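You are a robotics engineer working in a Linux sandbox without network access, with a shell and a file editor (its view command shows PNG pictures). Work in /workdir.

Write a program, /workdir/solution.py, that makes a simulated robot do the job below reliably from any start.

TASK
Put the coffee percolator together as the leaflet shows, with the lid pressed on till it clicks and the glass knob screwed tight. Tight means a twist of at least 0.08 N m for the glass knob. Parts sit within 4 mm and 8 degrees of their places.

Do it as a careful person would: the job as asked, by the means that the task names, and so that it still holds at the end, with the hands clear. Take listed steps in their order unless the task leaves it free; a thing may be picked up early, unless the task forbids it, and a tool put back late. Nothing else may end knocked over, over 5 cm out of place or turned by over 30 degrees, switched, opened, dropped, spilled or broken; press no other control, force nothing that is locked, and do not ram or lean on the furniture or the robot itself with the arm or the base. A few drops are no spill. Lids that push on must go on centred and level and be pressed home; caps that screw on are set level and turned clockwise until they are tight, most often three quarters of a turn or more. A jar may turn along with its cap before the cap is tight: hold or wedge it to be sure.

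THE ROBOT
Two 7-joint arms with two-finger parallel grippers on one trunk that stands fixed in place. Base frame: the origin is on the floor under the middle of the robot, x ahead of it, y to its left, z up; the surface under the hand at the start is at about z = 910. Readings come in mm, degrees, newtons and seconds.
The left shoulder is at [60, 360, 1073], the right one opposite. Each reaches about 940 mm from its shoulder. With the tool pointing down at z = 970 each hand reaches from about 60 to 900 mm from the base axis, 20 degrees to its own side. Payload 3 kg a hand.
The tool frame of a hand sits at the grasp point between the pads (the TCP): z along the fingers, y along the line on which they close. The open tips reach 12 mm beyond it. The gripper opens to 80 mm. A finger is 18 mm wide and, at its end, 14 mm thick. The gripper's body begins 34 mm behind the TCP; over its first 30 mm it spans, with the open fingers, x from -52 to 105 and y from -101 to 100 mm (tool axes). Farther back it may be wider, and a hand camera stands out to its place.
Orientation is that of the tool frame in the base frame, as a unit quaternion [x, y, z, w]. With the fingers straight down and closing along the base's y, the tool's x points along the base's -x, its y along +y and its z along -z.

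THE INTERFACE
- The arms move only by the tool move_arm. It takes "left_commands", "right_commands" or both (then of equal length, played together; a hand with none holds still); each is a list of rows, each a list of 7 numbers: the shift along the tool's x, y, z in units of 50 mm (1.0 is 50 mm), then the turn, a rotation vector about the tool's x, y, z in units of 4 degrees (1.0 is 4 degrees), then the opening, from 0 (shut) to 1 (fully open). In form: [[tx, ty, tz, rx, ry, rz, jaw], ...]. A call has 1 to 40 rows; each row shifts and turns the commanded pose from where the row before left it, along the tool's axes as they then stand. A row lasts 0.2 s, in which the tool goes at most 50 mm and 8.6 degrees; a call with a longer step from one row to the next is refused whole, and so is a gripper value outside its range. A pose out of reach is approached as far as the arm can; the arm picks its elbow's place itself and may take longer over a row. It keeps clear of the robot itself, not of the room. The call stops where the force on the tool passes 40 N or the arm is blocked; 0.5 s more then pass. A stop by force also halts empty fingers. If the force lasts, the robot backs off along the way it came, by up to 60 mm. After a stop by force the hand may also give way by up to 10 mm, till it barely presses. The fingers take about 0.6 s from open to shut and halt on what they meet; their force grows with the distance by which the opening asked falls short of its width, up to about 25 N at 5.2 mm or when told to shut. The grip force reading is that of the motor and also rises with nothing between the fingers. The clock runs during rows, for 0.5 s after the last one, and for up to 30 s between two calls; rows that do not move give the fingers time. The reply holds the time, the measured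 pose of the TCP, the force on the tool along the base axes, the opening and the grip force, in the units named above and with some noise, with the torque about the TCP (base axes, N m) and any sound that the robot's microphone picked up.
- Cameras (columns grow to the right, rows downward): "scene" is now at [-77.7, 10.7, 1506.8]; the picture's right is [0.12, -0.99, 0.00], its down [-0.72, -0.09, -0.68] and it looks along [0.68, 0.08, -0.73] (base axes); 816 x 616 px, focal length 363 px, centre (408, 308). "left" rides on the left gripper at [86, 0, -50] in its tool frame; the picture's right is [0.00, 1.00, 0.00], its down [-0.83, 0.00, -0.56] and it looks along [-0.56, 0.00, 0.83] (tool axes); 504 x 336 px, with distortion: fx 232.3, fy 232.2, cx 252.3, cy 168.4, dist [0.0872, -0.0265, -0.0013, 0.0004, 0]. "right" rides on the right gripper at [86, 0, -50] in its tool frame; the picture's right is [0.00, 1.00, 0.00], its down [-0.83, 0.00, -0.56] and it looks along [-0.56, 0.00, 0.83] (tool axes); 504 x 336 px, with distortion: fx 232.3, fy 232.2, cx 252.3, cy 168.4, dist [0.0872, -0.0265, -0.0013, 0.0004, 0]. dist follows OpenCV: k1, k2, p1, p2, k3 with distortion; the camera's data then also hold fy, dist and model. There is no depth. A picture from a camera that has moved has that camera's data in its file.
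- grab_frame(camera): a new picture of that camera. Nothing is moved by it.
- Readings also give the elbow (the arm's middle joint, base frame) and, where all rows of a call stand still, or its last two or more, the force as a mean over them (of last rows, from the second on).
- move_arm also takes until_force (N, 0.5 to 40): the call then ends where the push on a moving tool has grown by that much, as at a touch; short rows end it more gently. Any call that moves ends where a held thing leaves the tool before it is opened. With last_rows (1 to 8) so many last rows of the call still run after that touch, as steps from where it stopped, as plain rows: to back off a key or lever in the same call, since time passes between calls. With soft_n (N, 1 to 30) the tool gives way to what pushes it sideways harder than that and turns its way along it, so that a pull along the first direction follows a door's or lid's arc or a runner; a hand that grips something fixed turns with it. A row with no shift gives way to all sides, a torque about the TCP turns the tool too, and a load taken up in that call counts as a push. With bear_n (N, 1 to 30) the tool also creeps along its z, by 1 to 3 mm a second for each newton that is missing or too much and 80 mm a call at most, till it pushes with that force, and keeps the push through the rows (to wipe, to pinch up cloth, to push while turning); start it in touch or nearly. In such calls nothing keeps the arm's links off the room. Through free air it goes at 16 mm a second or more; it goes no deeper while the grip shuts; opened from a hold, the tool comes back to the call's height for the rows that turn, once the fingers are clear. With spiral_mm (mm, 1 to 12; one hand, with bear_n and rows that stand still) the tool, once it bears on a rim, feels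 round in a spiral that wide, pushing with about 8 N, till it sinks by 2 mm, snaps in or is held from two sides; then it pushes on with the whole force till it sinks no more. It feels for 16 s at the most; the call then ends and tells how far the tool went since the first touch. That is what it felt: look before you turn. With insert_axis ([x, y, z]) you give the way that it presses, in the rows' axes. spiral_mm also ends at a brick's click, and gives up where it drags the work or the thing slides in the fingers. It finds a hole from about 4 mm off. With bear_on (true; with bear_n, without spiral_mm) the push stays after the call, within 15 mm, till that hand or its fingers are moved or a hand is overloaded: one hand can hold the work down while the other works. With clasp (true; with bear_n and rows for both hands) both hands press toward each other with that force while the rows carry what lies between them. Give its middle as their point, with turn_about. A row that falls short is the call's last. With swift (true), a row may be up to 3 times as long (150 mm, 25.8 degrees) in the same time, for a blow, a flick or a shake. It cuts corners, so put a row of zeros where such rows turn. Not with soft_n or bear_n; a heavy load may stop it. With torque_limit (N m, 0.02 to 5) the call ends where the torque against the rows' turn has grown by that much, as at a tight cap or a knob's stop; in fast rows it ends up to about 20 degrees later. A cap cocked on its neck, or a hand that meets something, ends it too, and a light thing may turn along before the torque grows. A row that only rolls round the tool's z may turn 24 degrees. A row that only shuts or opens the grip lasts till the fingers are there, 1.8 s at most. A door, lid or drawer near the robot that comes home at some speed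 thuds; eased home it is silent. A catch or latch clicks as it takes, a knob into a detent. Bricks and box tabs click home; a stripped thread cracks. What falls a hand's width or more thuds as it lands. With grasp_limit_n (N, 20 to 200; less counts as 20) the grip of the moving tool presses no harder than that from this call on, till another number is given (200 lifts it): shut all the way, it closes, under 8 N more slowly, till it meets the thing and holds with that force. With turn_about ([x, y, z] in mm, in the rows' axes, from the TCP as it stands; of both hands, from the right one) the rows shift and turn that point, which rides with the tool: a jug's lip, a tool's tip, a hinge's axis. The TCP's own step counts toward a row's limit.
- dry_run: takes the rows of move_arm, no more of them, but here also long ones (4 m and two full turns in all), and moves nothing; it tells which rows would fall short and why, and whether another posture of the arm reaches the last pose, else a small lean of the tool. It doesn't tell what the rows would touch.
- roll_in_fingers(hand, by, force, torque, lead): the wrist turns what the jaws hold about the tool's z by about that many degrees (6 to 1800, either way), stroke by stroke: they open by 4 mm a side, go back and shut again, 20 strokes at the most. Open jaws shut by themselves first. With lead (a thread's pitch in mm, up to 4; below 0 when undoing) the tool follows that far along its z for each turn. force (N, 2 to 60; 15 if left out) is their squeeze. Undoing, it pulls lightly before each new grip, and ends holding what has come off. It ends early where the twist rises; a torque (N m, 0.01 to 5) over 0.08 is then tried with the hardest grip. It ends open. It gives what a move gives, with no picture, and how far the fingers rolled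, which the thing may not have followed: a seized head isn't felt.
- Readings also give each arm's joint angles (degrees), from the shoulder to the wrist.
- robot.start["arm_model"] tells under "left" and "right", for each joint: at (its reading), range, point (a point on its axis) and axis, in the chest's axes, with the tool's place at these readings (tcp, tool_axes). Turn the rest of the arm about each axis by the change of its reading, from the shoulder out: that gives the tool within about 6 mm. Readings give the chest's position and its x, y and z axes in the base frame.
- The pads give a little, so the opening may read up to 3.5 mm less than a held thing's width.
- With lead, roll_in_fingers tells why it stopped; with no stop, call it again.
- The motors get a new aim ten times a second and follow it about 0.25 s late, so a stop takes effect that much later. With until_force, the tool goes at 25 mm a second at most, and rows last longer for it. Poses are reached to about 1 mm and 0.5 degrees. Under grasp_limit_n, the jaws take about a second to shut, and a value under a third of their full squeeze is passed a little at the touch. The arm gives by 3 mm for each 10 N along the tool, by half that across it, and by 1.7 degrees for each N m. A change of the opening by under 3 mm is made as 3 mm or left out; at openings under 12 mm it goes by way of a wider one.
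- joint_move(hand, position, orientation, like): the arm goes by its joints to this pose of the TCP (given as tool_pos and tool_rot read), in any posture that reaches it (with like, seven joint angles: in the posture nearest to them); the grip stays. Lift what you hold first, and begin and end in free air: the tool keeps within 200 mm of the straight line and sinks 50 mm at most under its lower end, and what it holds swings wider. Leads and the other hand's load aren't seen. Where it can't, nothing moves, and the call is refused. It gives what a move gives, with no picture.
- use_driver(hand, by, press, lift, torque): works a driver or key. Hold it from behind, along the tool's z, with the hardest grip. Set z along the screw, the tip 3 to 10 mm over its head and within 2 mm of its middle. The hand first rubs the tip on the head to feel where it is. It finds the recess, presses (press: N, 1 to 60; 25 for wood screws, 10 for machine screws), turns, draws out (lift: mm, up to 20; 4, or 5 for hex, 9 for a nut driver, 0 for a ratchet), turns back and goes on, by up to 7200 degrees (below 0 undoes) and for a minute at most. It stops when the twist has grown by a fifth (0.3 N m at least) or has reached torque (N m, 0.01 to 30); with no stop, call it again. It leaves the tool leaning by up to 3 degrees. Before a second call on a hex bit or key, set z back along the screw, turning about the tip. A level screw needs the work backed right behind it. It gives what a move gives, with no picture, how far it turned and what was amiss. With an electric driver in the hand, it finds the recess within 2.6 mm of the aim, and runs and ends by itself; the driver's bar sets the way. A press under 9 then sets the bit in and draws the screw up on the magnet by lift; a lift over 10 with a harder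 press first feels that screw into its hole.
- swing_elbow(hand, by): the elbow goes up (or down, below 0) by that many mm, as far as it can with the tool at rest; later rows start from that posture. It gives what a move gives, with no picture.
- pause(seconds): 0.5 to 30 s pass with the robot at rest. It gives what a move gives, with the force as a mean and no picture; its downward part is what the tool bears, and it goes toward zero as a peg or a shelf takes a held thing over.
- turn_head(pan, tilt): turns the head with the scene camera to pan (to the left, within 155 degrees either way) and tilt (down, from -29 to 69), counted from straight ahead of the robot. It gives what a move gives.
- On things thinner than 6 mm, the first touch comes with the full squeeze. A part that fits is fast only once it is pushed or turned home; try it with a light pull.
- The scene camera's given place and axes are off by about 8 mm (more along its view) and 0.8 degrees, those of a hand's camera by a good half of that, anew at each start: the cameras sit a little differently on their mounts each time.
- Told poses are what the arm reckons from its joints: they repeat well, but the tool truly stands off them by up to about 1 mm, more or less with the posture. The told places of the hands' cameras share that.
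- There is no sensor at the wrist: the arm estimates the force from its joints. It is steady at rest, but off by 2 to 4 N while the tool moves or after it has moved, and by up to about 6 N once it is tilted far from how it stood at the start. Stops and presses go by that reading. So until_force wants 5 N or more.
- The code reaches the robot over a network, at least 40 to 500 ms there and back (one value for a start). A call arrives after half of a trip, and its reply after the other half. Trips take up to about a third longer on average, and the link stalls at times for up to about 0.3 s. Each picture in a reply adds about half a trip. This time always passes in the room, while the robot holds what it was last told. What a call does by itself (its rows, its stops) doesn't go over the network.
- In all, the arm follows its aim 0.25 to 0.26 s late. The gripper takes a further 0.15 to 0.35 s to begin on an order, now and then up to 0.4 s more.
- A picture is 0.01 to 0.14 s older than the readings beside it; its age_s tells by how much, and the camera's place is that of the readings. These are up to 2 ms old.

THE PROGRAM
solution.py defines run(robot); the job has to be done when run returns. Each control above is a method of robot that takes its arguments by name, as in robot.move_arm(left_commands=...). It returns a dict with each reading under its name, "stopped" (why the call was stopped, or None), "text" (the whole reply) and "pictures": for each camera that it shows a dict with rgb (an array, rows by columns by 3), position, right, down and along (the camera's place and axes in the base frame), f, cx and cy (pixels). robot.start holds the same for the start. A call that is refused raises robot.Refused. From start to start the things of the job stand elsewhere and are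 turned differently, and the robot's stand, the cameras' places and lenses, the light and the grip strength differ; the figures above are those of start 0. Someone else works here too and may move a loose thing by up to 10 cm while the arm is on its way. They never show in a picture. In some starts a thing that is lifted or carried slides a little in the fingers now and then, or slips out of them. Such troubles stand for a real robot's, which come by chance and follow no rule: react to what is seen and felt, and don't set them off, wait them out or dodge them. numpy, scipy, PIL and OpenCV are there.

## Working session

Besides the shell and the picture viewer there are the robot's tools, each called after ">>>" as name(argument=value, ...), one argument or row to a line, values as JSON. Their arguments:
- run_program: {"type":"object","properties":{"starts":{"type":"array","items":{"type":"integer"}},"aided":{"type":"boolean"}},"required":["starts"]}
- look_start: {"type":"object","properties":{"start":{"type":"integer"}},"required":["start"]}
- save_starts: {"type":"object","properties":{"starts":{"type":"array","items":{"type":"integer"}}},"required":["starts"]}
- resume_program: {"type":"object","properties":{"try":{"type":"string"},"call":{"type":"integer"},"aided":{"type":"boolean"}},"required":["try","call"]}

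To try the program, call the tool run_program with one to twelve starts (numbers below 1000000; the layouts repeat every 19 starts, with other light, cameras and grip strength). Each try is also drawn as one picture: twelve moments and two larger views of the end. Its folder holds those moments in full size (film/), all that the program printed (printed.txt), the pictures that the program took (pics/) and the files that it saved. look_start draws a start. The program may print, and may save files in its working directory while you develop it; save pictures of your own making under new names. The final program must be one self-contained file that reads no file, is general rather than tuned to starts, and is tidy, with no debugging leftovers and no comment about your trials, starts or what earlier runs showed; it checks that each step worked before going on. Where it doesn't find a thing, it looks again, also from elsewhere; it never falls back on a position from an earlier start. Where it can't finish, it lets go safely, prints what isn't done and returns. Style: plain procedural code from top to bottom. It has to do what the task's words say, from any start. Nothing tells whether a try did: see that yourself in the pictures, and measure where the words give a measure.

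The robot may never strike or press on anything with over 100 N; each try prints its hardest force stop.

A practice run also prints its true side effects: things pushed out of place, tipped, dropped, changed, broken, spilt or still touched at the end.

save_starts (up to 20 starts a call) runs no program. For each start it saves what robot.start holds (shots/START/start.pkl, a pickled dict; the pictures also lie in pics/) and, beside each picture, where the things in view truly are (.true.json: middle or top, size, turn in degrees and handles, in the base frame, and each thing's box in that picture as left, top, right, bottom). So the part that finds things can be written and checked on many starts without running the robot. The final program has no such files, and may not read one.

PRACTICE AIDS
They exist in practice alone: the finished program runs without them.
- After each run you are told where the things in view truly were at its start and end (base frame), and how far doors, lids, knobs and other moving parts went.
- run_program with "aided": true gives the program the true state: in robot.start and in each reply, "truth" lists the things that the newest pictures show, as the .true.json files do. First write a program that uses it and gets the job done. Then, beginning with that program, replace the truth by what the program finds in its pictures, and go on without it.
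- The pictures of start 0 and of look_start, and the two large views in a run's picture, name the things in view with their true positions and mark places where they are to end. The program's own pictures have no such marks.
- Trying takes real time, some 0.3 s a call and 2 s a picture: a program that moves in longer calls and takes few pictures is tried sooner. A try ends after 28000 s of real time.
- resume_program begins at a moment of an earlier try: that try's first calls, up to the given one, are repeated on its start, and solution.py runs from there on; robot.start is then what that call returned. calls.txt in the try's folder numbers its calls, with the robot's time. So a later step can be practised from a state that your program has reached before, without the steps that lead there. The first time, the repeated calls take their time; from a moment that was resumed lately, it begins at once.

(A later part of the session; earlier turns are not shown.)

View /workdir/view/a.png

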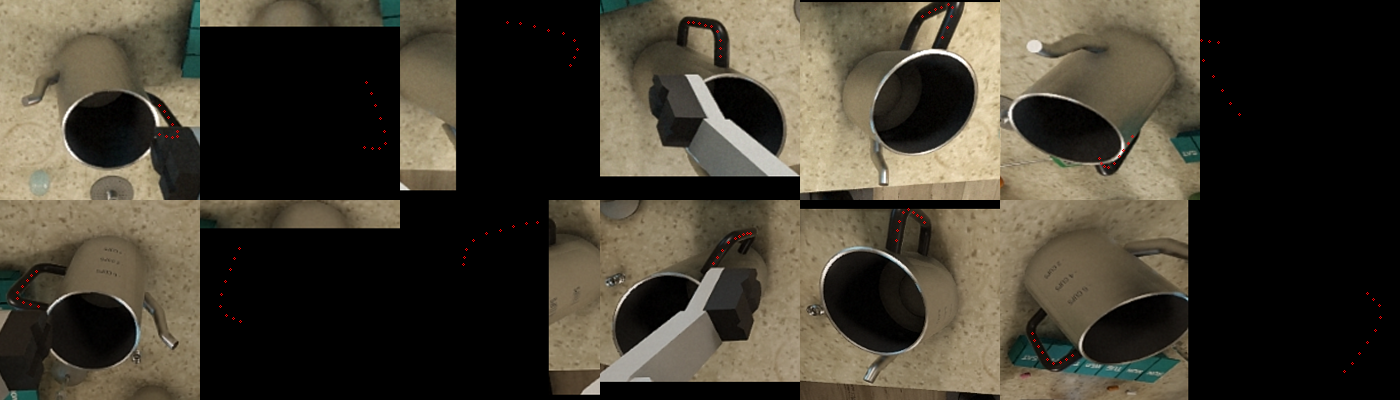

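```bash
cd /workdir && grep -h " roll " runs/01[234]*/log.txt | sed 's/F \[.*\] Tz//; s/{.*}//' | cut -c1-330 | head -40; cat dev/x1.py; sed -n 1,40p runs/018_start20/log.txt | cut -c1-250
```

```text
176 roll r [634.6, -0.9, 1083.3] y-58 t0.2 r-0.1  0.16 w 51.2 t 360.8  ['fingers rolled: 360.0', 'strokes: 3']
178 roll r [635.1, -2.8, 1082.9] y30 t-0.0 r-0.1  0.05 w 51.2 t 386.1  ['fingers rolled: 64.0', 'strokes: 3', 'stopped: the twist at the wrist rose to the torque asked for']
204 roll l [738.3, 42.4, 1113.6] y-115 t-0.0 r0.0  0.27 w 0.0 t 390.5  ['fingers rolled: 0.0', 'strokes: 0', 'stopped: the jaws are shut, and hold nothing']
206 roll l [738.3, 42.4, 1113.7] y-115 t-0.0 r0.0  0.28 w 0.0 t 392.9  ['fingers rolled: 0.0', 'strokes: 0', 'stopped: the jaws are shut, and hold nothing']
208 roll l [738.3, 42.4, 1113.7] y-115 t-0.0 r0.0  0.27 w 0.0 t 395.4  ['fingers rolled: 0.0', 'strokes: 0', 'stopped: the jaws are shut, and hold nothing']
210 roll l [738.3, 42.4, 1113.7] y-115 t-0.0 r0.0  0.27 w 0.0 t 397.9  ['fingers rolled: 0.0', 'strokes: 0', 'stopped: the jaws are shut, and hold nothing']
176 roll l [647.2, 43.0, 1086.2] y-119 t0.3 r0.1  -0.02 w 51.2 t 346.1  ['fingers rolled: 360.0', 'strokes: 4']
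178 roll l [648.0, 44.0, 1085.7] y-119 t0.2 r-0.3  -0.04 w 51.2 t 375.4  ['fingers rolled: 360.0', 'strokes: 4']
180 roll l [647.4, 44.4, 1085.5] y-119 t0.3 r-0.7  -0.07 w 51.2 t 404.9  ['fingers rolled: 360.0', 'strokes: 4']
182 roll l [647.1, 44.7, 1086.0] y-119 t0.3 r-0.6  0.06 w 51.2 t 435.1  ['fingers rolled: 360.0', 'strokes: 4']
202 roll r [756.2, -91.9, 1110.1] y-249 t-0.1 r-0.1  0.11 w 0.0 t 377.5  ['fingers rolled: 0.0', 'strokes: 0', 'stopped: the jaws are shut, and hold nothing']
190 roll l [765.3, 179.0, 1083.7] y-104 t-0.6 r0.2  0.03 w 51.1 t 420.6  ['fingers rolled: 360.0', 'strokes: 4']
192 roll l [764.9, 179.0, 1083.5] y-119 t-0.7 r-0.0  0.06 w 51.0 t 435.5  ['fingers rolled: 1.0', 'strokes: 2', 'stopped: the twist at the wrist rose to the torque asked for']
188 roll l [674.6, 40.7, 1083.9] y-117 t0.2 r-0.5  0.31 w 51.1 t 391.3  ['fingers rolled: 360.0', 'strokes: 4']
190 roll l [675.3, 41.5, 1083.9] y-221 t0.4 r0.0  0.05 w 32.9 t 405.9  ['heard: pop', 'fingers rolled: 82.0', 'strokes: 3', 'stopped: it has come off its thread and is still held']
216 roll r [771.8, -158.4, 1083.9] y-74 t0.1 r-0.1  -0.08 w 51.0 t 436.4  ['fingers rolled: 360.0', 'strokes: 3']
218 roll r [770.7, -158.3, 1083.9] y14 t0.0 r0.1  0.0 w 51.3 t 461.9  ['fingers rolled: 71.0', 'strokes: 3', 'stopped: the twist at the wrist rose to the torque asked for']
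221 roll l [691.8, 289.1, 1083.2] y-97 t0.2 r0.0  -0.1 w 51.2 t 465.7  ['fingers rolled: 360.0', 'strokes: 4']
223 roll l [691.9, 289.7, 1082.9] y-93 t0.3 r0.0  -0.01 w 51.2 t 482.1  ['fingers rolled: 48.0', 'strokes: 2', 'stopped: the twist at the wrist rose to the torque asked for']
178 roll l [646.3, 44.3, 1084.7] y-119 t0.0 r0.5  -0.02 w 51.1 t 379.6  ['fingers rolled: 360.0', 'strokes: 4']
180 roll l [645.6, 44.3, 1084.2] y-199 t-0.2 r0.3  -0.08 w 33.1 t 394.4  ['heard: pop', 'fingers rolled: 63.0', 'strokes: 3', 'stopped: it has come off its thread and is still held']
188 roll l [645.5, 44.4, 1084.5] y-199 t-0.2 r0.1  -0.02 w 51.1 t 433.8  ['fingers rolled: 360.0', 'strokes: 3']
196 roll l [644.0, 45.8, 1085.3] y-199 t-0.3 r-0.2  0.0 w 51.1 t 473.5  ['fingers rolled: 360.0', 'strokes: 3']
204 roll l [643.7, 45.9, 1086.2] y-200 t-0.0 r0.0  0.03 w 51.0 t 513.1  ['fingers rolled: 360.0', 'strokes: 3']
212 roll l [644.8, 46.1, 1085.8] y-200 t-0.1 r-0.1  -0.04 w 51.0 t 552.1  ['fingers rolled: 360.0', 'strokes: 3']
189 roll l [736.9, 125.2, 1083.2] y-110 t-0.1 r-0.5  0.02 w 51.1 t 404.9  ['fingers rolled: 360.0', 'strokes: 4']
191 roll l [736.5, 123.8, 1082.5] y-115 t0.0 r-0.4  -0.08 w 51.4 t 421.6  ['fingers rolled: 54.0', 'strokes: 2', 'stopped: the twist at the wrist rose to the torque asked for']
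180 roll r [716.1, -50.3, 1083.3] y-65 t-0.4 r-0.2  -0.11 w 51.1 t 353.6  ['fingers rolled: 360.0', 'strokes: 3']
182 roll r [716.2, -50.4, 1082.5] y28 t-0.3 r-0.2  0.06 w 51.1 t 377.1  ['fingers rolled: 71.0', 'strokes: 3', 'stopped: the twist at the wrist rose to the torque asked for']
def run(robot):
    robot=Spy(robot); wake_arms(robot); h='left'; ARM[h]['jaw']=0; ARM['right']['jaw']=0
    p=pose_of(h); p[3]=-119; p[:2]=647,43.3
    def relatch():
        set_jaws(robot,h,44); move(robot,h,p)
        if not ROOM['latched']:
            move(robot,h,raised(p,-25),step=2,until_force=6); move(robot,h,p,step=5)
    for kw in (dict(torque=0.14,lead=3),dict(torque=0.14,lead=3),dict(torque=0.14),dict(torque=0.14),dict(torque=0.1,lead=3),dict(torque=0.1),dict(torque=0.08,lead=3),dict(torque=0.08)):
        relatch()
        r=robot.roll_in_fingers(hand=h,by=120,**kw); take_readings(h,r); print(kw,r['text'].split('\n')[-3:]); tr(robot,h)
    for rep in range(2):
        relatch(); set_jaws(robot,h,0)
        for k in range(5):
            r=robot.move_arm(left_commands=[[0,0,0,0,0,0.25,0]]*4+[[0]*7]*3); take_readings(h,r); tr(robot,h)
    relatch();move(robot,h,raised(p,30),step=4)
1 move l [645.3, 44.2, 1084.1] y-199 t-0.2 r0.2 F [-0.1, -1.4, 0.7] Tz -0.08 w 43.9 t 396.3  
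2 move l [646.4, 43.7, 1084.2] y-119 t-0.3 r0.0 F [0.4, -1.3, 0.3] Tz -0.06 w 43.9 t 399.8  
3 move l [647.1, 42.8, 1069.6] y-119 t-0.3 r0.4 F [0.4, -1.3, 1.3] Tz 0.0 w 44.0 t 402.8 {'until_force': 6} ['heard: snap', "stopped in row 11 (left hand): touch; the commanded pose 
4 move l [646.6, 43.8, 1083.9] y-119 t-0.2 r-0.4 F [-0.3, -0.4, 0.4] Tz -0.27 w 43.9 t 404.2  
5 roll l [647.7, 44.5, 1083.6] y-123 t-0.4 r-0.3 F [0.1, -1.6, 0.2] Tz -0.12 w 50.9 t 417.1 {'hand': 'left', 'by': 120, 'torque': 0.14, 'lead': 3} ['fingers rolled: 1.0', 'strokes: 2', 'stopped: the twist at the wrist rose to the 
       [] [('pot', [647.0, 42.0, 977.0], 0, -100.0), ('lid', [647.0, 44.0, 1055.0], 0, -132.0), ('knob', [647.0, 44.0, 1078.0], 0, -179.0)] rel 47.0
7 move l [647.7, 44.5, 1083.6] y-123 t-0.4 r-0.3 F [0.0, -1.5, 0.2] Tz -0.12 w 43.9 t 419.1  
8 move l [646.0, 42.7, 1084.5] y-119 t0.0 r-0.2 F [-0.6, -0.6, 0.5] Tz -0.01 w 43.9 t 420.2  
9 roll l [646.4, 43.1, 1084.5] y-123 t-0.1 r-0.2 F [0.0, -1.6, 1.6] Tz -0.07 w 50.8 t 433.0 {'hand': 'left', 'by': 120, 'torque': 0.14, 'lead': 3} ['fingers rolled: 2.0', 'strokes: 2', 'stopped: the twist at the wrist rose to the 
       [] [('pot', [647.0, 42.0, 977.0], 0, -99.0), ('lid', [647.0, 44.0, 1055.0], 0, -133.0), ('knob', [647.0, 44.0, 1078.0], 0, 180.0)] rel 47.0
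11 move l [646.4, 43.1, 1084.5] y-123 t-0.1 r-0.4 F [-0.1, -1.6, 1.6] Tz -0.07 w 43.8 t 435.0  
12 move l [646.4, 43.1, 1084.5] y-119 t-0.1 r-0.2 F [0.1, -0.4, 0.4] Tz 0.08 w 43.8 t 436.1  
13 roll l [646.9, 42.7, 1084.2] y-123 t-0.2 r-0.1 F [-0.2, -0.3, 1.1] Tz -0.09 w 50.8 t 448.9 {'hand': 'left', 'by': 120, 'torque': 0.14} ['fingers rolled: 2.0', 'strokes: 2', 'stopped: the twist at the wrist rose to the torque as
       [] [('pot', [647.0, 41.0, 977.0], 0, -97.0), ('lid', [648.0, 44.0, 1055.0], 0, -133.0), ('knob', [648.0, 44.0, 1078.0], 0, 180.0)] rel 47.0
15 move l [646.9, 42.7, 1084.2] y-123 t-0.2 r-0.1 F [-0.1, -0.4, 1.4] Tz -0.09 w 43.8 t 450.9  
16 move l [646.9, 42.7, 1084.1] y-119 t-0.2 r-0.1 F [0.1, 0.1, -0.7] Tz 0.0 w 43.8 t 452.0  
17 roll l [647.6, 42.7, 1084.3] y-128 t-0.3 r-0.3 F [0.3, -0.6, 0.7] Tz -0.01 w 50.8 t 465.0 {'hand': 'left', 'by': 120, 'torque': 0.14} ['fingers rolled: 2.0', 'strokes: 2', 'stopped: the twist at the wrist rose to the torque ask
       [] [('pot', [647.0, 40.0, 977.0], 0, -98.0), ('lid', [648.0, 43.0, 1055.0], 0, -136.0), ('knob', [648.0, 43.0, 1078.0], 0, 177.0)] rel 47.0
19 move l [647.6, 42.7, 1084.3] y-128 t-0.3 r-0.3 F [0.2, -0.5, 0.7] Tz -0.02 w 43.8 t 466.8  
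20 move l [646.5, 42.8, 1084.5] y-119 t-0.3 r-0.1 F [0.2, -0.7, 0.6] Tz -0.19 w 43.8 t 468.1  
21 roll l [646.5, 43.1, 1084.4] y-136 t-0.1 r-0.2 F [-0.2, 0.3, 1.2] Tz 0.02 w 33.1 t 472.6 {'hand': 'left', 'by': 120, 'torque': 0.1, 'lead': 3} ['heard: pop', 'fingers rolled: 17.0', 'strokes: 1', 'stopped: it has come off its t
       [] [('pot', [646.0, 41.0, 977.0], 0, -100.0), ('lid', [647.0, 43.0, 1055.0], 0, -153.0), ('knob', [647.0, 43.0, 1078.0], 0, 160.0)] rel 47.0
23 move l [646.5, 43.1, 1084.4] y-136 t-0.1 r-0.2 F [-0.3, 0.4, 1.0] Tz 0.02 w 43.9 t 474.6  
24 move l [646.6, 43.3, 1084.7] y-119 t-0.2 r0.3 F [-1.4, -1.1, 1.0] Tz -0.05 w 43.9 t 476.2  
25 move l [647.1, 43.8, 1069.4] y-119 t-0.2 r-0.0 F [0.6, -0.3, 1.5] Tz 0.0 w 43.9 t 479.1 {'until_force': 6} ['heard: snap', "stopped in row 11 (left hand): touch; the commanded pos
26 move l [647.2, 42.8, 1083.8] y-119 t-0.3 r0.0 F [-0.6, -0.5, 0.8] Tz -0.26 w 43.9 t 480.6  
27 roll l [646.2, 42.8, 1083.9] y-119 t-0.2 r0.1 F [0.2, -0.8, 1.3] Tz -0.14 w 32.9 t 491.3 {'hand': 'left', 'by': 120, 'torque': 0.1} ['heard: pop', 'fingers rolled: 0.0', 'strokes: 2', 'stopped: it has come off its thread and is
       [] [('pot', [647.0, 41.0, 977.0], 0, -100.0), ('lid', [647.0, 43.0, 1055.0], 0, -153.0), ('knob', [647.0, 43.0, 1078.0], 0, 160.0)] rel 47.0
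29 move l [646.2, 42.8, 1083.9] y-119 t-0.2 r0.1 F [0.3, -0.8, 1.3] Tz -0.15 w 43.8 t 493.3  
30 move l [647.5, 43.4, 1083.8] y-119 t-0.2 r0.1 F [-0.3, -1.0, 0.1] Tz -0.08 w 43.8 t 494.4  
31 move l [647.0, 44.1, 1069.4] y-119 t-0.2 r0.1 F [-0.6, 0.4, 1.5] Tz 0.0 w 43.8 t 497.3 {'until_force': 6} ['heard: snap', "stopped in row 11 (left hand): touch; the commanded pose
32 move l [646.9, 42.9, 1083.5] y-119 t-0.2 r0.1 F [-0.7, -0.5, 0.3] Tz -0.11 w 43.8 t 498.8  
33 roll l [646.9, 42.4, 1083.5] y-119 t-0.1 r0.1 F [0.7, -1.0, 0.7] Tz -0.08 w 32.9 t 509.2 {'hand': 'left', 'by': 120, 'torque': 0.08, 'lead': 3} ['heard: pop', 'fingers rolled: 0.0', 'strokes: 2', 'stopped: it has come off its t
       [] [('pot', [648.0, 41.0, 977.0], 0, -101.0), ('lid', [648.0, 43.0, 1055.0], 0, -152.0), ('knob', [647.0, 43.0, 1078.0], 0, 161.0)] rel 47.0
35 move l [647.0, 42.4, 1083.5] y-119 t-0.2 r-0.0 F [0.1, -0.9, 0.6] Tz -0.08 w 43.8 t 511.1  
36 move l [646.9, 43.5, 1084.8] y-119 t-0.1 r0.1 F [-0.5, -1.3, 0.3] Tz -0.14 w 43.8 t 512.2  
37 move l [647.4, 43.4, 1069.6] y-119 t-0.1 r0.1 F [0.4, -0.3, 1.7] Tz -0.02 w 43.8 t 515.1 {'until_force': 6} ['heard: snap', "stopped in row 11 (left hand): touch; the commanded po
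38 move l [646.7, 43.2, 1083.9] y-119 t-0.2 r-0.0 F [0.1, -1.6, 0.4] Tz -0.26 w 43.8 t 516.5  
39 roll l [647.5, 43.4, 1083.6] y-120 t-0.1 r0.1 F [-0.5, -1.6, 1.2] Tz -0.09 w 50.9 t 529.2 {'hand': 'left', 'by': 120, 'torque': 0.08} ['fingers rolled: 1.0', 'strokes: 2', 'stopped: the twist at the wrist rose to the torque ask
       [] [('pot', [647.0, 41.0, 977.0], 0, -100.0), ('lid', [647.0, 43.0, 1055.0], 0, -152.0), ('knob', [647.0, 43.0, 1078.0], 0, 161.0)] rel 47.0
```

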